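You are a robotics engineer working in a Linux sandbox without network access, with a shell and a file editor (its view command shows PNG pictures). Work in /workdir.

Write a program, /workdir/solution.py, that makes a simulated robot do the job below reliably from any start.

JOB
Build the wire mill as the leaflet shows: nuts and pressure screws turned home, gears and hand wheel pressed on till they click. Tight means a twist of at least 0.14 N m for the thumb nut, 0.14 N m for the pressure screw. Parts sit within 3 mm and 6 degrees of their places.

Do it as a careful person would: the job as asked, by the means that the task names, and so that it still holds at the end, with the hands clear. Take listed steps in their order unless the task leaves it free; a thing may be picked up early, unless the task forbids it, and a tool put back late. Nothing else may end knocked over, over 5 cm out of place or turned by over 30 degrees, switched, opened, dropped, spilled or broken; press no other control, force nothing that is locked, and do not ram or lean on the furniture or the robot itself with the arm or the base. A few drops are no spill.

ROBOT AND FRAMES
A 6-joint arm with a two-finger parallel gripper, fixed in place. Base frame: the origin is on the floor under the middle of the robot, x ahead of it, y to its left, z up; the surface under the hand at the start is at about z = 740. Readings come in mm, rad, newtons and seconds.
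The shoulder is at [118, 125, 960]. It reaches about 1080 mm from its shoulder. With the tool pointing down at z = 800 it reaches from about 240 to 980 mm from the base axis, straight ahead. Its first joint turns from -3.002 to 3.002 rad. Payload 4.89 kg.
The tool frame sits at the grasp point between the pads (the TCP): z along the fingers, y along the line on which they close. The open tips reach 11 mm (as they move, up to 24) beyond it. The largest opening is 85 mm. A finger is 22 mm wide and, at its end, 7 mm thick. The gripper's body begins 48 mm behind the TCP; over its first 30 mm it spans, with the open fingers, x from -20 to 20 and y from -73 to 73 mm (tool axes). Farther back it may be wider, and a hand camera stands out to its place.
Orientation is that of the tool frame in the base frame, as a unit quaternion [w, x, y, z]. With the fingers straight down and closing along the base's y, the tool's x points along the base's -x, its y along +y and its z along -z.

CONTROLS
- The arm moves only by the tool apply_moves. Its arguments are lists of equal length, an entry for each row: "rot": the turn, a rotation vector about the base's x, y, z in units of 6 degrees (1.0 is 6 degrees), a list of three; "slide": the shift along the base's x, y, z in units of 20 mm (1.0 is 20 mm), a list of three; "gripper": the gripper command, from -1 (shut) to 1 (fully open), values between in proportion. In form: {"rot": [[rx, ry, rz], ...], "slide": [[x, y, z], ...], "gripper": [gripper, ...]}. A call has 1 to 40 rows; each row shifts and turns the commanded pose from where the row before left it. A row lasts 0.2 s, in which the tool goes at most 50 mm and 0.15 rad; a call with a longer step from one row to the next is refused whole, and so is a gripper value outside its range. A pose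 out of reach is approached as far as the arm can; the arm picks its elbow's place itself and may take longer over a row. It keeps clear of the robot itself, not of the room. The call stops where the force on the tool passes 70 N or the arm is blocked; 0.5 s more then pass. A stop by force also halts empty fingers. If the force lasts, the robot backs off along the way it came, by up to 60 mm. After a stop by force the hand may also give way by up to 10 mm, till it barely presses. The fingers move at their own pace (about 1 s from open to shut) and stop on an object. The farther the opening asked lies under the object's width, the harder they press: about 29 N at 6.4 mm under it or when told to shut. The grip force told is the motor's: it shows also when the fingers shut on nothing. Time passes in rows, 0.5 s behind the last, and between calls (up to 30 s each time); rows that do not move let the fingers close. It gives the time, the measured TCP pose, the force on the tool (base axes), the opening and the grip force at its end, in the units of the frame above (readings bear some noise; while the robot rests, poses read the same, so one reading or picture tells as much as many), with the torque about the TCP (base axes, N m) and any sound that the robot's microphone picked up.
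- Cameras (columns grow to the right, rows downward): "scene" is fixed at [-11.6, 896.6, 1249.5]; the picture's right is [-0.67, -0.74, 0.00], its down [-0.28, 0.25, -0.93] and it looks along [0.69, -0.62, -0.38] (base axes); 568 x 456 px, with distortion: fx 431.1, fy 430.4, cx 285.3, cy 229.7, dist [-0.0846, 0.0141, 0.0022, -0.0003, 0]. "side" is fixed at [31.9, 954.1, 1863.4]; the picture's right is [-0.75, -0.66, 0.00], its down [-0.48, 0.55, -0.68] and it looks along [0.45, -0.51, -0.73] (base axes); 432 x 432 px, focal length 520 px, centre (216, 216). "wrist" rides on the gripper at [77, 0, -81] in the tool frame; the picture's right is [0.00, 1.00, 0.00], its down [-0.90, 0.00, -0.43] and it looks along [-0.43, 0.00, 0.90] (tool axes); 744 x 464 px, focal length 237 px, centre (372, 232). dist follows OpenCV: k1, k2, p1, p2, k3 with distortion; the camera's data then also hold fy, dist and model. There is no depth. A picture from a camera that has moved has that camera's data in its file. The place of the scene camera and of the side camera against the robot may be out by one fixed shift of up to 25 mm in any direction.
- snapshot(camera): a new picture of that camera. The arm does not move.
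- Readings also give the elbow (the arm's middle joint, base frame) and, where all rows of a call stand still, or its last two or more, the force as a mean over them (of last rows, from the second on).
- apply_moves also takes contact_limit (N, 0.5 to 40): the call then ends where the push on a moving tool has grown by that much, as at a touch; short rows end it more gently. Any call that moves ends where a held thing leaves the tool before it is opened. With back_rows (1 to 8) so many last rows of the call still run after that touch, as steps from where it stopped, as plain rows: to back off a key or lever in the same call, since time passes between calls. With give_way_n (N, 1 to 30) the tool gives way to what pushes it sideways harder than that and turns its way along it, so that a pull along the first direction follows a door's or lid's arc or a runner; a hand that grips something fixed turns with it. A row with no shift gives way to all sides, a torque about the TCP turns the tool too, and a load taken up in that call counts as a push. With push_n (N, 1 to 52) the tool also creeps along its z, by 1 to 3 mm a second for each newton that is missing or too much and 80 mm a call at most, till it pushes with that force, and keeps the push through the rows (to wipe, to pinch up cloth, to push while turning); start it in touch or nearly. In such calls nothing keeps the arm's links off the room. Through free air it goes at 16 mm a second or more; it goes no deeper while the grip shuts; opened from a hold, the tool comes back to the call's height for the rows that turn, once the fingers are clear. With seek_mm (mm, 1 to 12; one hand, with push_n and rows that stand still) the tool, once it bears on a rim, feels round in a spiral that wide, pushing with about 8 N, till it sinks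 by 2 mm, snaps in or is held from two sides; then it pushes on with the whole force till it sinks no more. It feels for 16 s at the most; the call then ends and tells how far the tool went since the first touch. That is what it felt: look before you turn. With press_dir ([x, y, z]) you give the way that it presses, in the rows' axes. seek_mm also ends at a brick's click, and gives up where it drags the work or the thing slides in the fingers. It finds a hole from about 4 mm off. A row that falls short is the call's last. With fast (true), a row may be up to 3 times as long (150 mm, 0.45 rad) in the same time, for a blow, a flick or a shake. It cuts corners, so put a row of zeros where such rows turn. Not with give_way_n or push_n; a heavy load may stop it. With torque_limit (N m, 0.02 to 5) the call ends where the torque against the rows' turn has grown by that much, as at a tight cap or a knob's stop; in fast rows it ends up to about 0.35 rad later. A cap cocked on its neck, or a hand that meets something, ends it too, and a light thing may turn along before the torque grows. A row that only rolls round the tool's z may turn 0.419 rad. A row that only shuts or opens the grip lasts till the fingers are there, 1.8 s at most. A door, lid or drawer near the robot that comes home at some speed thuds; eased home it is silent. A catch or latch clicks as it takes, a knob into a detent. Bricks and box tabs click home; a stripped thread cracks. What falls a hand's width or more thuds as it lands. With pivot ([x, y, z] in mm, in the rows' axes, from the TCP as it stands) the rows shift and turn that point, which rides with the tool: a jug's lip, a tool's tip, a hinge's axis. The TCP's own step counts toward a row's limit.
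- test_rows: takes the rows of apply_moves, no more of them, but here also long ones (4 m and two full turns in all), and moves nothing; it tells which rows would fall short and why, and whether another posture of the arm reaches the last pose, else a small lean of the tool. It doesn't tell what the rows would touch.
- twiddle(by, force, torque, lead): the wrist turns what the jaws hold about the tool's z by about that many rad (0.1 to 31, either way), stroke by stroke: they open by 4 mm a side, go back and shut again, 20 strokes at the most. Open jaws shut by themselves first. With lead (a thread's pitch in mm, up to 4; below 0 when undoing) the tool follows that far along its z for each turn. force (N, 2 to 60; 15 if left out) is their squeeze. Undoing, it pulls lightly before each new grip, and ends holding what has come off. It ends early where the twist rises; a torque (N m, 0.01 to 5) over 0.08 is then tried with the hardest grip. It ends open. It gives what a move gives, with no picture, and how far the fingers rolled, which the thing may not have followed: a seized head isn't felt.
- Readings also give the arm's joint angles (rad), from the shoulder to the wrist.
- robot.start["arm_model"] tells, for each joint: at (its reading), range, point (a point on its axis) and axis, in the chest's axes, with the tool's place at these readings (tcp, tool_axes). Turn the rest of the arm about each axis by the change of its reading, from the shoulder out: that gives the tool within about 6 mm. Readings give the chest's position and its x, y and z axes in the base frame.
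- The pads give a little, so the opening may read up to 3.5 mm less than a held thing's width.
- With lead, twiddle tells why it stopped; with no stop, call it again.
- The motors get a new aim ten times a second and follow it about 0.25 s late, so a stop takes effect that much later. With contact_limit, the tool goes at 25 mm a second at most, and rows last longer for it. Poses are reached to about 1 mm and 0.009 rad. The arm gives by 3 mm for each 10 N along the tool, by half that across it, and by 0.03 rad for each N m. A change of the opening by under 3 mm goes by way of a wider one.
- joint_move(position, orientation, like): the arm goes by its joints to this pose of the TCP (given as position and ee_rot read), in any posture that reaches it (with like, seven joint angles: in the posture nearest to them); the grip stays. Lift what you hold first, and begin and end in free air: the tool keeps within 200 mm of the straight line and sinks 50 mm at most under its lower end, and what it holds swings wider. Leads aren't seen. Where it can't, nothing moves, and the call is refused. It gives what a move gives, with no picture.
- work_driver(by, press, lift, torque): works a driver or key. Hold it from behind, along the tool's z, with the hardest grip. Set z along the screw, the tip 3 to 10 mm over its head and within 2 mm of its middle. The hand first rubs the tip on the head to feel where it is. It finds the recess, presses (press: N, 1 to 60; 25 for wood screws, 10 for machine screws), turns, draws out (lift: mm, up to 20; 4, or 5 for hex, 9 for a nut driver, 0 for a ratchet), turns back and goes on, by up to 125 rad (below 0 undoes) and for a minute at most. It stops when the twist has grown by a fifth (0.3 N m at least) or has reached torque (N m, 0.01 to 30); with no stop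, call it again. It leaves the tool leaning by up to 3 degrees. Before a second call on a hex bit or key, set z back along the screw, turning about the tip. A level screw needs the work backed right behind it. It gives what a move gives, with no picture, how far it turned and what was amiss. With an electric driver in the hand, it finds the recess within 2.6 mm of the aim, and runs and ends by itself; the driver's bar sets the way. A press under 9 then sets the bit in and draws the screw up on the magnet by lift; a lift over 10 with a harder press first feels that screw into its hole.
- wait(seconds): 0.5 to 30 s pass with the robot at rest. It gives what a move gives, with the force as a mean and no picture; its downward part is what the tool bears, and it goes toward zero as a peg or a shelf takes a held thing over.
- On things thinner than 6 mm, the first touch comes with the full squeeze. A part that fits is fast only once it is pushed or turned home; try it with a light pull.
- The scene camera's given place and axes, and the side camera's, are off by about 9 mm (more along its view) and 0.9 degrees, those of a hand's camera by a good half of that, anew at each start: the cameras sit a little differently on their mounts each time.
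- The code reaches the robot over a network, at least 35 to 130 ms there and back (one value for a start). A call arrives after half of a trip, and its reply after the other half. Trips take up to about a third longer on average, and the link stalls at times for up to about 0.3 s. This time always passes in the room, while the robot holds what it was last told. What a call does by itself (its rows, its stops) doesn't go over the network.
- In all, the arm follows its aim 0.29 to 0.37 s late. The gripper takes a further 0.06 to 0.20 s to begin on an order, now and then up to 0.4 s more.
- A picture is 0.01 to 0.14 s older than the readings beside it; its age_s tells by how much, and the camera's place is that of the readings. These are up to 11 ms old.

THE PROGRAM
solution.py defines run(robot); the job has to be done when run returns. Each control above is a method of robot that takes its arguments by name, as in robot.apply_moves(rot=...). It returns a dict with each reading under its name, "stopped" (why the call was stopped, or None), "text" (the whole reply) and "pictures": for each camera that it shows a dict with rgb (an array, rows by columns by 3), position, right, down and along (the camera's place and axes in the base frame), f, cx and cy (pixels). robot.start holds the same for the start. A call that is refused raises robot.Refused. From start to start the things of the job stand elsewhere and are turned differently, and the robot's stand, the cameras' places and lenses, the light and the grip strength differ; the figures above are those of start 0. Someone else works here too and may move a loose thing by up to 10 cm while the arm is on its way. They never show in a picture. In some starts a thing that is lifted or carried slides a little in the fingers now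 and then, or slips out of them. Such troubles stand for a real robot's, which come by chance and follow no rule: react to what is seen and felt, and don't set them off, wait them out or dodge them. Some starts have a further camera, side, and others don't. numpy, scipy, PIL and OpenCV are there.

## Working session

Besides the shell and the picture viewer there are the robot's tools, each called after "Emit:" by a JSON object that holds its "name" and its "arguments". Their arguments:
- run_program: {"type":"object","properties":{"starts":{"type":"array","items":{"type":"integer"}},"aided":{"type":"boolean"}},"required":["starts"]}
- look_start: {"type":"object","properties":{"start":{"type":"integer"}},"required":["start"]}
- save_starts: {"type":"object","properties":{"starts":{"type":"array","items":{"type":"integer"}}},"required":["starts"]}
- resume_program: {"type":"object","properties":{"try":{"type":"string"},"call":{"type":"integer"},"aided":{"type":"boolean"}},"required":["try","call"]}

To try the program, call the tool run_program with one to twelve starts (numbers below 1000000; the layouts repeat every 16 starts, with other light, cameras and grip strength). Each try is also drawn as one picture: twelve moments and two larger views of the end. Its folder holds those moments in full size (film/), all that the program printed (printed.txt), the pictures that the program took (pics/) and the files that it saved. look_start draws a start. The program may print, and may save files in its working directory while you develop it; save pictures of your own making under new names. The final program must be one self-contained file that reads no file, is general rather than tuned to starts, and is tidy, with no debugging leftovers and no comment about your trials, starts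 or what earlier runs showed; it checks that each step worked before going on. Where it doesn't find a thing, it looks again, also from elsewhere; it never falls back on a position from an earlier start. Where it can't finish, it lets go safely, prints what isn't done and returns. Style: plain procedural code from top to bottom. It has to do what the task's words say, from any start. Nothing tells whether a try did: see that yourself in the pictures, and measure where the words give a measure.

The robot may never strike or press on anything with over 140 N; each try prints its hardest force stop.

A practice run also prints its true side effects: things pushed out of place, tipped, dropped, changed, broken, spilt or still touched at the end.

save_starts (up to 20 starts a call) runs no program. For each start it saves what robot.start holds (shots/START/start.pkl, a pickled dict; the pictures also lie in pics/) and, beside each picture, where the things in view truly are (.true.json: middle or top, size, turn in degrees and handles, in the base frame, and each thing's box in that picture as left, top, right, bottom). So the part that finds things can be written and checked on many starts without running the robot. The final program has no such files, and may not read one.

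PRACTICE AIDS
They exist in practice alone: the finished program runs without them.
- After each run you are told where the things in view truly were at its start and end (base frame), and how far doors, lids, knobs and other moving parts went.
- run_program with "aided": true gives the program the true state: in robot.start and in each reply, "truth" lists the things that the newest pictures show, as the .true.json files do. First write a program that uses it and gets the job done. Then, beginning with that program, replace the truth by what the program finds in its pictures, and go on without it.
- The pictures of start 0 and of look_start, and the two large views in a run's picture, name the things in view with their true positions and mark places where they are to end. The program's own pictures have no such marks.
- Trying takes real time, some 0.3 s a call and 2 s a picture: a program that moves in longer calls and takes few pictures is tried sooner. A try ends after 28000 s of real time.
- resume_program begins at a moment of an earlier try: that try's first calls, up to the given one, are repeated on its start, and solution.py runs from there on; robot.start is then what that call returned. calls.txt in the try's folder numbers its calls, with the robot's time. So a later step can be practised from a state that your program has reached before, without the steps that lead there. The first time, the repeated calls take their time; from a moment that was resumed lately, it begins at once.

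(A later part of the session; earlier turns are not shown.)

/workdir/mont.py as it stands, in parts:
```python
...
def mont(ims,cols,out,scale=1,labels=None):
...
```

```bash
cd /workdir && ls && cat src/a_arm.py
```

```text
__pycache__
ba.py
collect.py
geo.py
mdl.py
mont.py
pics
pr.sh
runs
shots
solution.py
src
start0
tmp
xl2.py
xlib.py
import numpy as np
import cv2
from types import SimpleNamespace as Bag
from scipy.spatial import ConvexHull
from scipy.spatial.transform import Rotation

# ---------------------------------------------------------------- poses
# Poses are 4x4 matrices in mm. Once the mill is found, all of them are in the mill's frame: the origin is
# under the middle of the mill on the mat, x points away from the robot and y runs along the rolls.

X, Y, Z = np.eye(3)
DOWN = np.diag([-1.0, 1.0, -1.0])
S = Bag()  # the robot's state and what is known about the bench


class Trouble(Exception):
    """A step did not work out; the message says why."""


def turn(axis, degrees):
    return Rotation.from_rotvec(np.asarray(axis, float) * np.radians(degrees)).as_matrix()


def rotvec(R):
    return Rotation.from_matrix(R).as_rotvec()


def pose(p=(0, 0, 0), R=np.eye(3)):
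    T = np.eye(4)
    T[:3, :3], T[:3, 3] = R, p
    return T


def inv(T):
    return pose(-T[:3, :3].T @ T[:3, 3], T[:3, :3].T)


def apply(T, points):
    return np.asarray(points, float) @ T[:3, :3].T + T[:3, 3]


def shifted(T, by):
    return pose(T[:3, 3] + by, T[:3, :3])


def unit(v):
    return v / (np.linalg.norm(v, axis=-1, keepdims=True) + 1e-12)


def angle(a, b):
    return np.degrees(np.arccos(np.clip(unit(a) @ unit(b), -1, 1)))


def apart(A, B):
    """Distance in mm and angle in degrees between two poses."""
    return np.linalg.norm(A[:3, 3] - B[:3, 3]), np.degrees(np.linalg.norm(rotvec(A[:3, :3] @ B[:3, :3].T)))


def swing(a, b):
    """The shortest rotation that takes direction a to direction b."""
    axis = np.cross(a, b)
    if np.linalg.norm(axis) < 1e-9:
        axis = np.cross(a, [0.6, 0.48, 0.64])
    return turn(unit(axis), angle(a, b))


def hand(yaw, lean=0.0):
    """Tool axes pointing down, leaning away from the camera's side by lean and turned by yaw."""
    return turn(Z, yaw) @ turn(Y, -lean) @ DOWN


# ---------------------------------------------------------------- the arm

def measure_arm(start):
    model = start["arm_model"]
    point, axis = np.array(model["point"]), np.array(model["axis"])

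    def link(i, j):
        return np.linalg.norm(np.cross(point[j] - point[i], axis[1]))

    S.arm = Bag(base=point[0] + start["chest position"], side=(point[6] - point[0]) @ axis[1],
                stretch=link(1, 3) + link(3, 4), wrist=(point[6] - point[5]) @ -axis[5],
                tool=np.linalg.norm(point[6] - model["tcp"]) + (point[6] - point[5]) @ axis[6],
                roll=model["range"][6][1])


def joints(T):
    """Spare reach in mm, base angle, wrist bend and wrist roll in rad that a tool pose takes."""
    T = S.mill @ T
    z = T[:3, 2]
    c = T[:3, 3] - S.arm.tool * z - S.arm.base
    base = np.arctan2(c[1], c[0]) - np.arcsin(min(1, S.arm.side / np.hypot(c[0], c[1])))
    n = np.array([-np.sin(base), np.cos(base), 0])
    e = unit(np.cross(z, n))
    spare = S.arm.stretch - np.linalg.norm(c - S.arm.side * n - S.arm.wrist * e)
    return spare, base, np.arccos(np.clip(z @ n, -1, 1)), np.arctan2(np.cross(-e, T[:3, 0]) @ z, -e @ T[:3, 0])


def reachable(T, spare=12.0):
    left, _, bend, roll = joints(T)
    return spare < left < 520 and 0.4 < bend < np.pi - 0.4 and abs(roll) < S.arm.roll - 0.15


def unwound_yaw(T):
    """The tool's yaw in degrees, counted on as the wrist is wound."""
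    _, base, _, roll = joints(T)
    R = swing(T[:3, 2], -Z) @ T[:3, :3]
    near = np.degrees(base - roll - np.arctan2(S.mill[1, 0], S.mill[0, 0]))
    return near + (np.degrees(np.arctan2(-R[0, 1], R[1, 1])) - near + 180) % 360 - 180


def between(A, B, step, degrees):
    """Poses from A on to B: a straight line, with the wrist turning the way that its range allows."""
    a, b = unwound_yaw(A), unwound_yaw(B)
    la, lb = rotvec(swing(-Z, A[:3, 2])), rotvec(swing(-Z, B[:3, 2]))
    spin = np.hypot(b - a, np.degrees(np.linalg.norm(lb - la)))
    n = int(max(1, np.ceil(apart(A, B)[0] / step), np.ceil(spin / degrees)))
    return [pose(A[:3, 3] + u * (B[:3, 3] - A[:3, 3]),
                 Rotation.from_rotvec(la + u * (lb - la)).as_matrix() @ hand(a + u * (b - a)))
            for u in np.arange(1, n + 1) / n]


def take(reply):
    """Keep the readings of a reply."""
    w, x, y, z = reply["ee_rot"]
    S.reply, S.gap = reply, reply["finger_gap"]
    S.tool = inv(S.mill) @ pose(reply["position"], Rotation.from_quat([x, y, z, w]).as_matrix())
    S.force = S.mill[:3, :3].T @ (reply.get("mean force") or reply["contact_force"])
    return reply["stopped"]


def follow(poses, gaps=None, **options):
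    """Run one row for each pose, starting from the measured one. Returns why it stopped early, or None."""
    gaps = [S.asked] * len(poses) if gaps is None else gaps
    R, chain = S.mill[:3, :3], [S.tool] + list(poses)
    slide = [(R @ (B[:3, 3] - A[:3, 3]) / 20).round(6).tolist() for A, B in zip(chain, poses)]
    rot = [(R @ rotvec(B[:3, :3] @ A[:3, :3].T) / np.radians(6)).round(6).tolist() for A, B in zip(chain, poses)]
    gripper = [float(np.clip(gap / 42.5 - 1, -1, 1)) for gap in gaps]
    S.asked = gaps[-1]
    for i in range(0, len(poses), 40):
        rows = slice(i, i + 40)
        stopped = take(S.robot.apply_moves(slide=slide[rows], rot=rot[rows], gripper=gripper[rows], **options))
        if stopped:
            return stopped
    return None


def move(*goals, step=42.0, degrees=7.5, **options):
    """Go through the given poses in straight lines."""
    poses = []
    for A, B in zip([S.tool] + list(goals), goals):
        poses += between(A, B, step, degrees)
    return follow(poses, **options)


def grip(gap):
    follow([S.tool], [gap])
```

```bash
cd /workdir && cat mdl.py geo.py tmp/f1.py tmp/f2.py collect.py
```

```text
"""dev: parametric models + edge fitting"""
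import numpy as np, cv2
from scipy.spatial import ConvexHull
from scipy.spatial.transform import Rotation as Rot
AX={'z':np.eye(3),'x':np.array([[0,0,1.],[1,0,0],[0,1,0]]),'y':np.array([[0,1.,0],[0,0,1],[1,0,0]])}
class M:
    def __init__(s): s.h=[]; s.P=[]; s.T=[]; s.S=[]; s.N=[]
    def hull(s,v): s.h.append(np.array(v,float))
    def line(s,a,b,n):
        a=np.array(a,float);b=np.array(b,float); t=(np.arange(n)+.7)/(n+.4)
        s.P.append(a+t[:,None]*(b-a)); s.T.append(np.tile((b-a)/np.linalg.norm(b-a),(n,1)))
    def arc(s,c,r,ax,n,a0=0,a1=2*np.pi):
        a=a0+(np.arange(n)+.5)/n*(a1-a0); B=AX[ax]
        s.P.append(c+r*np.c_[np.cos(a),np.sin(a),0*a]@B.T); s.T.append(np.c_[-np.sin(a),np.cos(a),0*a]@B.T)
    def box(s,x0,x1,y0,y1,z0,z1,n=(6,6,6),bottom=True):
        s.hull([(x,y,z) for x in(x0,x1) for y in(y0,y1) for z in(z0,z1)])
        for z in ((z0,z1) if bottom else (z1,)):
            for y in(y0,y1):
                if n[0]: s.line((x0,y,z),(x1,y,z),n[0])
            for x in(x0,x1):
                if n[1]: s.line((x,y0,z),(x,y1,z),n[1])
        for x in(x0,x1):
            for y in(y0,y1):
                if n[2]: s.line((x,y,z0),(x,y,z1),n[2])
    def rod(s,c,r,h0,h1,ax='z',n=6,rims=(12,12),r1=None):
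        B=AX[ax]; c=np.array(c,float); a=np.arange(20)*np.pi/10; r1=r if r1 is None else r1
        s.hull(np.vstack([c+np.c_[q*np.cos(a),q*np.sin(a),0*a+h]@B.T for q,h in((r,h0),(r1,h1))]))
        for h,q,k in zip((h0,h1),(r,r1),rims):
            if k: s.arc(c+B[:,2]*h,q,ax,k)
        t=(np.arange(n)+.7)/(n+.4)
        for u in t:
            for sg in(1,-1): s.S.append(np.r_[c+B[:,2]*(h0+u*(h1-h0)),B[:,2],sg*(r+u*(r1-r))])
    def points(s,eye):
        P=np.vstack(s.P) if s.P else np.zeros((0,3)); T=np.vstack(s.T) if s.T else np.zeros((0,3))
        if s.S:
            S=np.array(s.S); c,a,r=S[:,:3],S[:,3:6],S[:,6:]
            e=eye-c; e=e-a*(e*a).sum(1)[:,None]; d=np.linalg.norm(e,axis=1)[:,None]+1e-9; e=e/d
            k=np.clip(abs(r)/d,0,1); P=np.vstack([P,c+abs(r)*k*e+r*np.sqrt(1-k*k)*np.cross(a,e)]); T=np.vstack([T,a])
        return P,T
    def hidden(s,P,eye,eps=.12):
        H=np.zeros(len(P),bool); D=eye-P
        for v in s.h:
            E=ConvexHull(v).equations; a=P@E[:,:3].T+E[:,3]+eps; b=D@E[:,:3].T
            with np.errstate(all='ignore'): t=-a/b
            lo=np.where(b<0,t,0).max(1); hi=np.where(b>0,t,1).min(1)
            H|=(np.maximum(lo,0)<hi)&~((b==0)&(a>0)).any(1)
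        return H
def prep(p):
    p['im']=cv2.GaussianBlur(np.sqrt(p['rgb'].astype(np.float32)+8)*20,(0,0),.6); p['R']=np.stack([p['right'],p['down'],p['along']],1); return p
def pj(p,X):
    c=(X-p['position'])@p['R']; return c[:,:2]/np.maximum(c[:,2:],1)*p['f']+[p['cx'],p['cy']]
def search(p,uv,n,k):
    s=np.arange(-k-.5,k+.51,.25); t=np.c_[-n[:,1],n[:,0]]; prof=0
    for o in(-1,0,1):
        q=(uv[:,None]+n[:,None]*s[None,:,None]+o*t[:,None]).astype(np.float32)
        prof=prof+cv2.remap(p['im'],q[...,0],q[...,1],cv2.INTER_CUBIC,borderMode=cv2.BORDER_REPLICATE)/3
    g=np.linalg.norm(prof[:,4:]-prof[:,:-4],axis=2); s=s[2:-2]
    pk=np.zeros_like(g); pk[:,1:-1]=g[:,1:-1]*((g[:,1:-1]>=g[:,:-2])&(g[:,1:-1]>g[:,2:]))
    i=np.clip((np.sqrt(pk)*np.exp(-.5*(s/(.7*k))**2)).argmax(1),1,len(s)-2); r=np.arange(len(g))
    a,b,c=g[r,i-1],g[r,i],g[r,i+1]
    return s[i]+.25*np.clip(.5*(a-c)/np.minimum(a-2*b+c,-1e-6),-1,1), pk[r,i]
def fit(fn,x0,free,views,ks=(6,4,3,2,2,1.5,1.5),occ=None,quiet=False):
    """fn(x,view)->(model,R,t)"""
    x=dict(x0)
    def pts(x,p):
        m,R,t=fn(x,p); eye=(p['position']-t)@R; P,T=m.points(eye); return m,eye,P,P@R.T+t,T@R.T
    for k in ks:
        J=[];r=[];W=[]
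        for p in views:
            m,eye,P,X,T=pts(x,p); uv=pj(p,X); d=pj(p,X+T*.1)-uv; L=np.linalg.norm(d,axis=1)
            ok=~m.hidden(P,eye)&(uv>3).all(1)&(uv<[740,460]).all(1)&(L>.03*p['f']/np.linalg.norm(X-p['position'],axis=1))
            if occ is not None: ok&=~occ[np.clip(uv[:,1],0,463).astype(int),np.clip(uv[:,0],0,743).astype(int)]
            if not ok.any(): continue
            uv=uv[ok]; n=np.c_[-d[ok,1],d[ok,0]]/L[ok,None]
            s,g=search(p,uv,n,k); p['dbg']=(uv,n,s,g)
            Jp=[]
            for f in free:
                y=dict(x); y[f]+=.01; Jp.append(((pj(p,pts(y,p)[3])[ok]-uv)*n).sum(1)/.01)
            J.append(np.array(Jp).T); r.append(s); W.append(g**2/(g**2+12**2))
        J=np.vstack(J);r=np.concatenate(r);W=np.concatenate(W); dx=np.zeros(len(free))
        for it in range(6):
            w=W/(1+((r-J@dx)/(.2*k))**2); H=J.T@(J*w[:,None])+np.eye(len(free))*.3; dx=np.linalg.solve(H,J.T@(w*r))
        for f,v in zip(free,dx): x[f]+=v
    sd=np.sqrt(np.diag(np.linalg.inv(H)))*.4
    if not quiet: print(' '.join(f'{f}={x[f]:.2f}({e:.2f})' for f,e in zip(free,sd)),'| med',np.median(abs(r[W>.3])).round(2),len(r))
    return x
def overlay(p,S=4,pad=10,flip=True):
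    uv,n,s,g=p['dbg']; lo=np.maximum(uv.min(0).astype(int)-pad,0); hi=uv.max(0).astype(int)+pad
    im=cv2.resize(p['rgb'][lo[1]:hi[1],lo[0]:hi[0],::-1],None,fx=S,fy=S,interpolation=cv2.INTER_CUBIC)
    for q,e,gg in zip(uv,s,g):
        cv2.circle(im,tuple((((q-lo+.5)*S-.5)*16).astype(int)),16,(0,255,0) if abs(e)<.7 and gg>4 else (255,0,255),-1,cv2.LINE_AA,4)
    return im[::-1,::-1].copy() if flip else im
def Rz(a): return Rot.from_rotvec([0,0,np.radians(a)]).as_matrix()
import numpy as np, cv2, json, pickle
def load(png):
    d=json.load(open(png[:-4]+'.json'))
    for k in ('position','right','down','along'): d[k]=np.array(d[k],float)
    d['rgb']=cv2.imread(png)[:,:,::-1].copy()
    return d
def ray(p,u,v):
    if 'dist' in p and p['dist'] is not None:
        K=np.array([[p['f'],0,p['cx']],[0,p.get('fy',p['f']),p['cy']],[0,0,1]])
        x,y=cv2.undistortPoints(np.array([[[u,v]]],float),K,np.array(p['dist'],float))[0,0]
    else: x,y=(u-p['cx'])/p['f'],(v-p['cy'])/p['f']
    d=p['along']+x*p['right']+y*p['down']
    return d/np.linalg.norm(d)
def onz(p,u,v,z):
    d=ray(p,u,v); return p['position']+d*(z-p['position'][2])/d[2]
def tri(obs):
    A=np.zeros((3,3));b=np.zeros(3)
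    for p,u,v in obs:
        d=ray(p,u,v);M=np.eye(3)-np.outer(d,d);A+=M;b+=M@p['position']
    return np.linalg.solve(A,b)
def proj(p,X):
    d=np.asarray(X,float)-p['position']
    z=d@p['along']
    return np.stack([p['cx']+p['f']*(d@p['right'])/z,p['cy']+p['f']*(d@p['down'])/z],-1)
from scipy.spatial.transform import Rotation as Rot
def fix(p,x):
    p=dict(p); R=np.stack([p['right'],p['down'],p['along']],1)
    u,_,vt=np.linalg.svd(R); R=u@vt
    p['position']=p['position']+R@x[:3]; R=R@Rot.from_rotvec(x[3:6]).as_matrix()
    p['right'],p['down'],p['along']=R.T; p['cx']-=.5; p['cy']-=.5
    return p
import sys; sys.path.insert(0,'/workdir')
from geo import *; from mdl import *; from mont import *; import glob
cal=np.load('tmp/cal2.npy')
fs=sorted(glob.glob('runs/006_start2/pics/*_wrist.png'))[1:]
P=[prep(fix(load(f),cal)) for f in fs]
G=np.median([p['rgb'].mean(2) for p in P],0); m=(G<85); m[:270]=0; occ=cv2.dilate(m.astype(np.uint8),np.ones((11,11)))>0
def frame(x,p):
    m=M(); m.box(-x['bx'],x['bx'],-x['by'],x['by'],x['z0'],x['bh'],(16,16,0))
    for sy in(1,-1):
        m.box(-x['xo'],x['xo'],sy*x['yi'],sy*x['yo'],x['bh'],x['sill'],(0,0,4))
        for y in ('yi','yo'): m.line((-x['xi'],sy*x[y],x['sill']),(x['xi'],sy*x[y],x['sill']),6)
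        for sx in(1,-1):
            m.box(sx*x['xi'],sx*x['xo'],sy*x['yi'],sy*x['yo'],x['sill'],x['H'],(5,5,12),False)
            k='s' if sx==sy else 'd'
            m.rod((sx*x['sx'],sy*x['sy'],0),x[k+'r'],x['H'],x[k+'h'],n=6 if k=='s' else 2,rims=(0,8))
    m.box(-x['mx'],x['mx'],-x['yi'],x['yi'],x['bh'],x['mh'],(0,8,0))
    return m,Rz(x['a']),np.array([x['x'],x['y'],752])
x=dict(x=671,y=350,a=0,z0=0,bx=55,by=65,bh=10,xi=13,xo=29,yi=34,yo=50,sill=32,H=110,sx=21,sy=42,sr=3,sh=135,dr=3,dh=117,mx=26,mh=28)
x=fit(frame,x,list(x),P[:16],occ=occ)
mont([overlay(P[k],3) for k in (1,4,6,7)],2,'tmp/a.png')
import sys; sys.path.insert(0,'/workdir')
from geo import *; from mdl import *; from mont import *; import glob
cal=np.load('tmp/cal2.npy')
fs=sorted(glob.glob('runs/006_start2/pics/*_wrist.png'))[1:]
P=[prep(fix(load(f),cal)) for f in fs]
G=np.median([p['rgb'].mean(2) for p in P],0); m=(G<85); m[:270]=0; occ=cv2.dilate(m.astype(np.uint8),np.ones((11,11)))>0
def block(top,bot):
  def fn(x,p):
    m=M(); w,L,c,g,H,r=x['w'],x['L'],x['c'],x['g'],x['H'],x['r']
    # x: across (23), y: long (34)
    zt=H+x['dt']; zb=-x['db']
    def half(z,zc): return np.sqrt(max(r*r-(z-zc)**2,.01))
    for sy in(1,-1):
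        for sx in(1,-1):
            m.hull([(a*sx,b*sy,z) for a in(g,w) for b in(c,L) for z in(0,H)])
            for z in(0,H):
                m.line((sx*g,sy*L,z),(sx*w,sy*L,z),2); m.line((sx*g,sy*c,z),(sx*g,sy*L,z),2)
                e=half(z,zt) if (z>0 and top) else half(z,zb) if (z==0 and bot) else 0
                m.line((sx*w,sy*e,z),(sx*w,sy*L,z),5)
            for a,b in((w,L),(g,L),(g,c)): m.line((sx*a,sy*b,0),(sx*a,sy*b,H),6)
        for z in(0,H): m.line((-g,sy*c,z),(g,sy*c,z),6)
    e=min(half(H,zt) if top else 99,half(0,zb) if bot else 99)
    ys=np.r_[-c,np.linspace(-e,e,7),c]
    for a,b in zip(ys[:-1],ys[1:]):
        v=[]
        for y in(a,b):
            h=np.sqrt(max(r*r-y*y,0)); v+=[(s*w,y,z) for s in(1,-1) for z in(max(0,zb+h) if bot and h else 0,min(H,zt-h) if top and h else H)]
        m.hull(v)
    for on,zc,z,sg in((top,zt,H,-1),(bot,zb,0,1)):
        if not on: continue
        e=half(z,zc); a=np.arcsin(e/r)
        for s in(1,-1):
            m.line((-w,s*e,z),(w,s*e,z),6); m.arc(np.array([s*w,0,zc]),r,'x',8,sg*np.pi/2-a,sg*np.pi/2+a)
    return m,Rz(x['a']),np.array([x['x'],x['y'],x['z']])
  return fn
O=[]
b=dict(w=11.5,L=17,c=12.4,g=8.6,r=7.3,dt=0,db=0)
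x=fit(block(1,0),dict(b,x=451,y=511,z=740,a=-162,H=17),['x','y','z','a','H','w','L','c','g','r','dt'],P[16:20],ks=(3,3,2,2,1.5,1.5),occ=occ); O+=[overlay(P[k]) for k in(16,17,18)]
x=fit(block(1,1),dict(b,x=598,y=199,z=752,a=-125,H=33),['x','y','z','a','H','w','L','c','g','r','dt','db'],P[20:22]+[P[1],P[2],P[4],P[39],P[40]],ks=(3,3,2,2,1.5,1.5),occ=occ); O+=[overlay(P[k]) for k in(20,21)]
x=fit(block(0,1),dict(b,x=455,y=79,z=740,a=-36,H=23),['x','y','z','a','H','w','L','c','g','r','db'],P[22:26],ks=(3,3,2,2,1.5,1.5),occ=occ); O+=[overlay(P[k]) for k in(22,23,24)]
def nut(x,p):
    m=M(); m.rod((0,0,0),x['r'],x['z1'],x['H'],n=4,rims=(24,24)); m.arc(np.array([0,0,x['H']]),x['h'],'z',10)
    return m,np.eye(3),np.array([x['x'],x['y'],752])
x=dict(x=584,y=402,r=10.5,z1=3,H=14,h=3); fit(nut,x,list(x),P[26:29],ks=(3,2,2,1.5),occ=occ); O+=[overlay(P[27])]
def pin(x,p):
    m=M(); m.rod((0,0,0),x['r'],x['z0'],x['z1'],n=3,rims=(24,24)); m.rod((0,0,0),x['h'],x['z1'],x['H'],rims=(12,16)); m.rod((0,0,x['zb']),x['rb'],-x['L'],x['L'],'y',n=14,rims=(8,8))
    return m,Rz(x['a']),np.array([x['x'],x['y'],752])
x=dict(x=493,y=201,a=169,r=14,z0=0,z1=10,h=8,H=38,zb=31,rb=3.5,L=28); fit(pin,x,list(x),P[29:33],ks=(4,3,2,2,1.5),occ=occ); O+=[overlay(P[30],3),overlay(P[31],3)]
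def screw(x,p):
    m=M(); m.rod((0,0,0),x['r'],x['z0'],x['z1'],n=3,rims=(40,40)); m.rod((0,0,0),x['h'],x['z1'],x['H'],n=0,rims=(0,16)); m.rod((0,0,0),4,0,x['z0'],rims=(0,0))
    return m,np.eye(3),np.array([x['x'],x['y'],752])
x=dict(x=763,y=4,r=24.5,z0=34,z1=44,h=7.5,H=45); fit(screw,x,list(x),P[49:53],ks=(4,3,2,2,1.5),occ=occ); O+=[overlay(P[51],3)]
mont(O,6,'tmp/a.png')
O=[]
def plate(x,p):
    m=M(); m.box(-x['L'],x['L'],-x['w'],x['w'],x['z0'],x['t'],(16,10,2)); m.rod((0,0,0),x['r1'],x['t'],x['h1'],rims=(12,12)); m.rod((0,0,0),x['r2'],x['h1'],x['h2'],rims=(0,10))
    for s in(1,-1):
        m.arc(np.array([s*x['sx'],0,x['t']]),x['sr'],'z',10)
        for u in(1,-1): m.arc(np.array([s*x['hx'],u*x['hy'],x['t']]),x['hr1' if s==u else 'hr2'],'z',10)
    return m,Rz(x['a']),np.array([x['x'],x['y'],752])
x=dict(x=733,y=615,a=-131,L=54,w=29,z0=0,t=10,r1=7,h1=34,r2=4,h2=50,sx=42,sr=4,hx=42,hy=21,hr1=3.3,hr2=3.3); fit(plate,x,list(x),P[45:49],occ=occ); O+=[overlay(P[46],2.5)]
def roll(x,p):
    m=M(); m.rod((0,0,0),x['r'],-x['b'],x['b'],'y',n=12,rims=(16,16)); m.rod((0,0,0),x['rj'],x['b'],x['e0'],'y',rims=(0,10)); m.rod((0,0,0),x['rj'],-x['e1'],-x['b'],'y',rims=(10,0)); m.rod((0,0,0),x['r2'],-x['e2'],-x['e1'],'y',rims=(10,0))
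    if 'e3' in x: m.rod((0,0,0),x['r3'],-x['e3'],-x['e2'],'y',rims=(10,0))
    return m,Rz(x['a']),np.array([x['x'],x['y'],x['z']])
x=dict(x=596,y=625,z=772,a=0,r=16,b=30,rj=7,e0=55,e1=55,e2=70,r2=5); fit(roll,x,list(x),P[41:45],occ=occ); O+=[overlay(P[41],3)]
x=dict(x=526,y=625,z=772,a=0,r=16,b=30,rj=7,e0=55,e1=55,e2=71,r2=5,r3=4,e3=91); fit(roll,x,list(x),P[41:45],occ=occ); O+=[overlay(P[41],2),overlay(P[43],2)]
def gear(x,p):
    m=M(); m.rod((0,0,0),x['r'],-x['t'],x['t'],'y',n=4,rims=(24,24))
    for s in(1,-1): m.arc(np.array([0,s*x['t'],0]),x['h'],'y',12)
    n=len(m.P); m.box(-x['cx'],x['cx'],-x['cy'],x['cy'],752-x['z'],x['cz']-x['z'],(10,6,2))
    return m,np.eye(3),np.array([x['x'],x['y'],x['z']])
for y in(65,5):
    x=dict(x=521,y=y,z=767,r=15,t=7,h=5,cx=21,cy=13,cz=762); fit(gear,x,list(x),P[33:37],ks=(4,3,2,2,1.5),occ=occ); O+=[overlay(P[35],3)]
def wheel(x,p):
    m=M(); m.rod((0,0,0),x['r'],-x['t'],x['t'],'y',n=4,rims=(40,40)); m.rod((0,0,0),x['hr'],-x['h0'],x['h1'],'y',n=4,rims=(16,16))
    for s in(-x['h0'],x['h1']): m.arc(np.array([0,s,0]),x['h'],'y',10)
    m.rod((x['kx'],0,x['kz']),x['kr'],-x['kl'],-x['t'],'y',rims=(8,0),r1=x['kr1'])
    m.box(-x['cx'],x['cx'],-x['cy'],x['cy'],752-x['z'],x['cz']-x['z'],(10,6,2))
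    return m,np.eye(3),np.array([x['x'],x['y'],x['z']])
x=dict(x=608,y=128,z=788,r=36,t=4.5,hr=10,h0=11,h1=7,h=4,kx=30,kz=0,kr=5,kr1=3,kl=36,cx=34,cy=10,cz=764); fit(wheel,x,list(x),P[37:41],occ=occ); O+=[overlay(P[k],2.5) for k in (37,39,40)]
mont(O,4,'tmp/b.png')
import sys,time,json
exec(open('/workdir/src/a_arm.py').read())
CAM=np.array([77,0,-81.])
def view(target,dist,yaw,lean,off):
    R=hand(yaw,lean); d=R@np.array([-np.sin(np.radians(off)),0,np.cos(np.radians(off))])
    return pose(np.array(target)-d*dist-R@CAM,R)
def snap(tag,c='wrist'):
    t=time.time(); S.robot.snapshot(camera=c); print('PIC',tag,c,S.reply['time_s'],round(time.time()-t,1),round(time.time()-S.t0),S.gap)
def hop(T,z):
    g=[]
    if S.tool[2,3]<z-3: g.append(shifted(S.tool,[0,0,z-S.tool[2,3]]))
    if T[2,3]<z-3: g.append(shifted(T,[0,0,z-T[2,3]]))
    st=move(*g,T)
    if st or apart(S.tool,T)[0]>6: print('SHORT',st,apart(S.tool,T),joints(T))
def run(robot):
    S.robot=robot; S.mill=np.eye(4); measure_arm(robot.start); S.t0=time.time(); S.asked=85
    th=robot.start['truth']; th=th['things'] if isinstance(th,dict) else th
    g=[t for t in th if t['name']=='black steel gear'][0]
    R=turn(Z,g['yaw']); S.mill=pose(np.array(g['centre'])-R@[-150,-285,15],R); take(robot.start)
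    print('MILL',S.mill[:3,3],g['yaw'],S.arm,joints(S.tool),robot.start['joint angles'])
    F=[0,0,70]
    for i,(yaw,lean,dist,off) in enumerate([(0,10,260,5),(0,40,200,0),(-80,30,200,3),(80,30,200,3),(150,0,230,15)]):
        T=view(F,dist,yaw,lean,off); T[2,3]=max(T[2,3],160)
        hop(T,160); snap('cal')
    for x,ys in ((-130,(-380,-190,0,190,380)),(40,(380,190,0,-190,-380))):
        for y in ys:
            for lean in range(0,45,5):
                T=pose([x-3*lean,y,195],hand(0,lean))
                if reachable(T): break
            hop(T,160); snap('over')
    L=[(t['name'],apply(inv(S.mill),t['centre'])) for t in th if t['name'] not in('grooved roll','plain roll','white nylon gear')]
    L.sort(key=lambda a:a[1][1])
    for n,c in L:
        for yaw,lean in ((-35,15),(35,15)):
            for k in range(0,40,5):
                T=view(c,155,yaw*(1-k/80),lean+k,0)
                T[2,3]=max(T[2,3],85 if n!='hand wheel' else 100)
                if abs(T[0,3])<120 and abs(T[1,3])<150: T[2,3]=160
                if reachable(T): break
            near=min(abs(S.tool[1,3]),abs(T[1,3]))<150 or S.tool[1,3]*T[1,3]<0
            hop(T,160 if near else 95); snap(n.replace(' ','_')+' '+json.dumps(c.round(1).tolist()).replace(' ',''))
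    hop(shifted(S.tool,[0,0,100]),160)
```

```bash
cd /workdir && cat mont.py && ls runs && grep PIC runs/010_start4/printed.txt | cut -c1-90 | head -50 && ls runs/010_start4 runs/010_start4/pics | head -30
```

```text
import cv2,numpy as np,sys
def mont(ims,cols,out,scale=1,labels=None):
    ims=[cv2.resize(i,None,fx=scale,fy=scale,interpolation=cv2.INTER_CUBIC if scale>1 else cv2.INTER_AREA) if scale!=1 else i.copy() for i in ims]
    h=max(i.shape[0] for i in ims); w=max(i.shape[1] for i in ims)
    rows=(len(ims)+cols-1)//cols
    M=np.zeros((rows*h,cols*w,3),np.uint8)
    for k,i in enumerate(ims):
        M[k//cols*h:k//cols*h+i.shape[0],k%cols*w:k%cols*w+i.shape[1]]=i
        if labels: cv2.putText(M,str(labels[k]),(k%cols*w+3,k//cols*h+14),0,0.45,(0,255,255),1)
    cv2.imwrite(out,M)
002_start13
003_start2
004_start2
005_start2
006_start2
007_start2
008_start2
009_start2
010_start0
010_start4
010_start7
010_start9
PIC cal wrist 2.6 1.9 4 85.4
PIC cal wrist 4.5 1.5 7 85.4
PIC cal wrist 8.1 1.8 11 85.4
PIC cal wrist 13.6 2.7 17 85.4
PIC cal wrist 16.7 1.6 20 85.4
PIC over wrist 21.6 1.6 24 85.4
PIC over wrist 23.5 1.3 27 85.4
PIC over wrist 25.6 1.3 29 85.4
PIC over wrist 27.7 1.6 32 85.4
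PIC over wrist 29.6 1.5 35 85.4
PIC over wrist 31.2 1.5 38 85.4
PIC over wrist 33.3 1.7 41 85.4
PIC over wrist 36.1 1.3 43 85.4
PIC over wrist 38.0 1.3 46 85.4
PIC over wrist 39.9 1.5 49 85.4
PIC brass_pinion [-65.0,-432.0,1.0] wrist 42.9 1.4 52 85.4
PIC brass_pinion [-65.0,-432.0,1.0] wrist 45.9 1.8 56 85.4
PIC black_pressure_block [-150.0,-404.0,-1.0] wrist 49.0 1.5 59 85.4
PIC black_pressure_block [-150.0,-404.0,-1.0] wrist 52.3 2.2 64 85.4
PIC black_steel_gear [-150.0,-285.0,15.0] wrist 55.4 1.3 67 85.4
PIC black_steel_gear [-150.0,-285.0,15.0] wrist 58.4 1.6 70 85.4
PIC pressure_screw [80.0,-262.0,23.0] wrist 61.3 1.4 74 85.4
PIC pressure_screw [80.0,-262.0,23.0] wrist 64.2 1.7 77 85.4
PIC hand_wheel [-63.0,-236.0,36.0] wrist 67.2 1.4 80 85.4
PIC hand_wheel [-63.0,-236.0,36.0] wrist 70.2 1.7 84 85.4
PIC bronze_bearing [-205.0,-54.0,4.0] wrist 73.8 1.4 87 85.4
PIC bronze_bearing [-205.0,-54.0,4.0] wrist 77.5 1.9 92 85.4
PIC red_spring_block [-215.0,-14.0,10.0] wrist 81.4 1.5 96 85.4
PIC red_spring_block [-215.0,-14.0,10.0] wrist 85.1 1.9 100 85.4
PIC thumb_nut [-89.0,-4.0,7.0] wrist 88.5 1.4 103 85.4
PIC thumb_nut [-89.0,-4.0,7.0] wrist 91.4 1.8 107 85.4
PIC red_spring_block [-229.0,27.0,-1.0] wrist 94.7 1.4 111 85.4
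PIC red_spring_block [-229.0,27.0,-1.0] wrist 98.4 2.0 115 85.4
PIC black_pressure_block [-138.0,63.0,11.0] wrist 101.8 1.9 119 85.4
PIC black_pressure_block [-138.0,63.0,11.0] wrist 104.7 2.7 124 85.4
PIC thumb_nut [-61.0,136.0,7.0] wrist 107.7 1.8 129 85.4
PIC thumb_nut [-61.0,136.0,7.0] wrist 111.1 2.5 134 85.4
PIC top_plate [14.0,252.0,25.0] wrist 114.0 1.8 139 85.4
PIC top_plate [14.0,252.0,25.0] wrist 116.7 2.0 143 85.4
PIC bronze_bearing [-209.0,282.0,4.0] wrist 119.8 3.2 149 85.4
PIC bronze_bearing [-209.0,282.0,4.0] wrist 122.7 2.1 154 85.4
runs/010_start4:
calls.txt
film
film.png
pics
printed.txt
solution.py

runs/010_start4/pics:
000_scene.json
000_scene.png
000_side.json
000_side.png
000_wrist.json
000_wrist.png
002_wrist.json
002_wrist.png
004_wrist.json
004_wrist.png
007_wrist.json
007_wrist.png
010_wrist.json
010_wrist.png
012_wrist.json
012_wrist.png
015_wrist.json
015_wrist.png
017_wrist.json
017_wrist.png
019_wrist.json
```

```bash
cd /workdir && python3 -c "
from mont import *
import glob,cv2
fs=sorted(glob.glob('runs/010_start4/pics/*_wrist.png'))
print(len(fs),fs[:2])
ims=[cv2.imread(f)[::-1,::-1].copy() for f in fs[1:16]]
mont(ims,3,'tmp/a.png',0.8,[str(i) for i in range(1,16)])
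"
```

```text
42 ['runs/010_start4/pics/000_wrist.png', 'runs/010_start4/pics/002_wrist.png']
```

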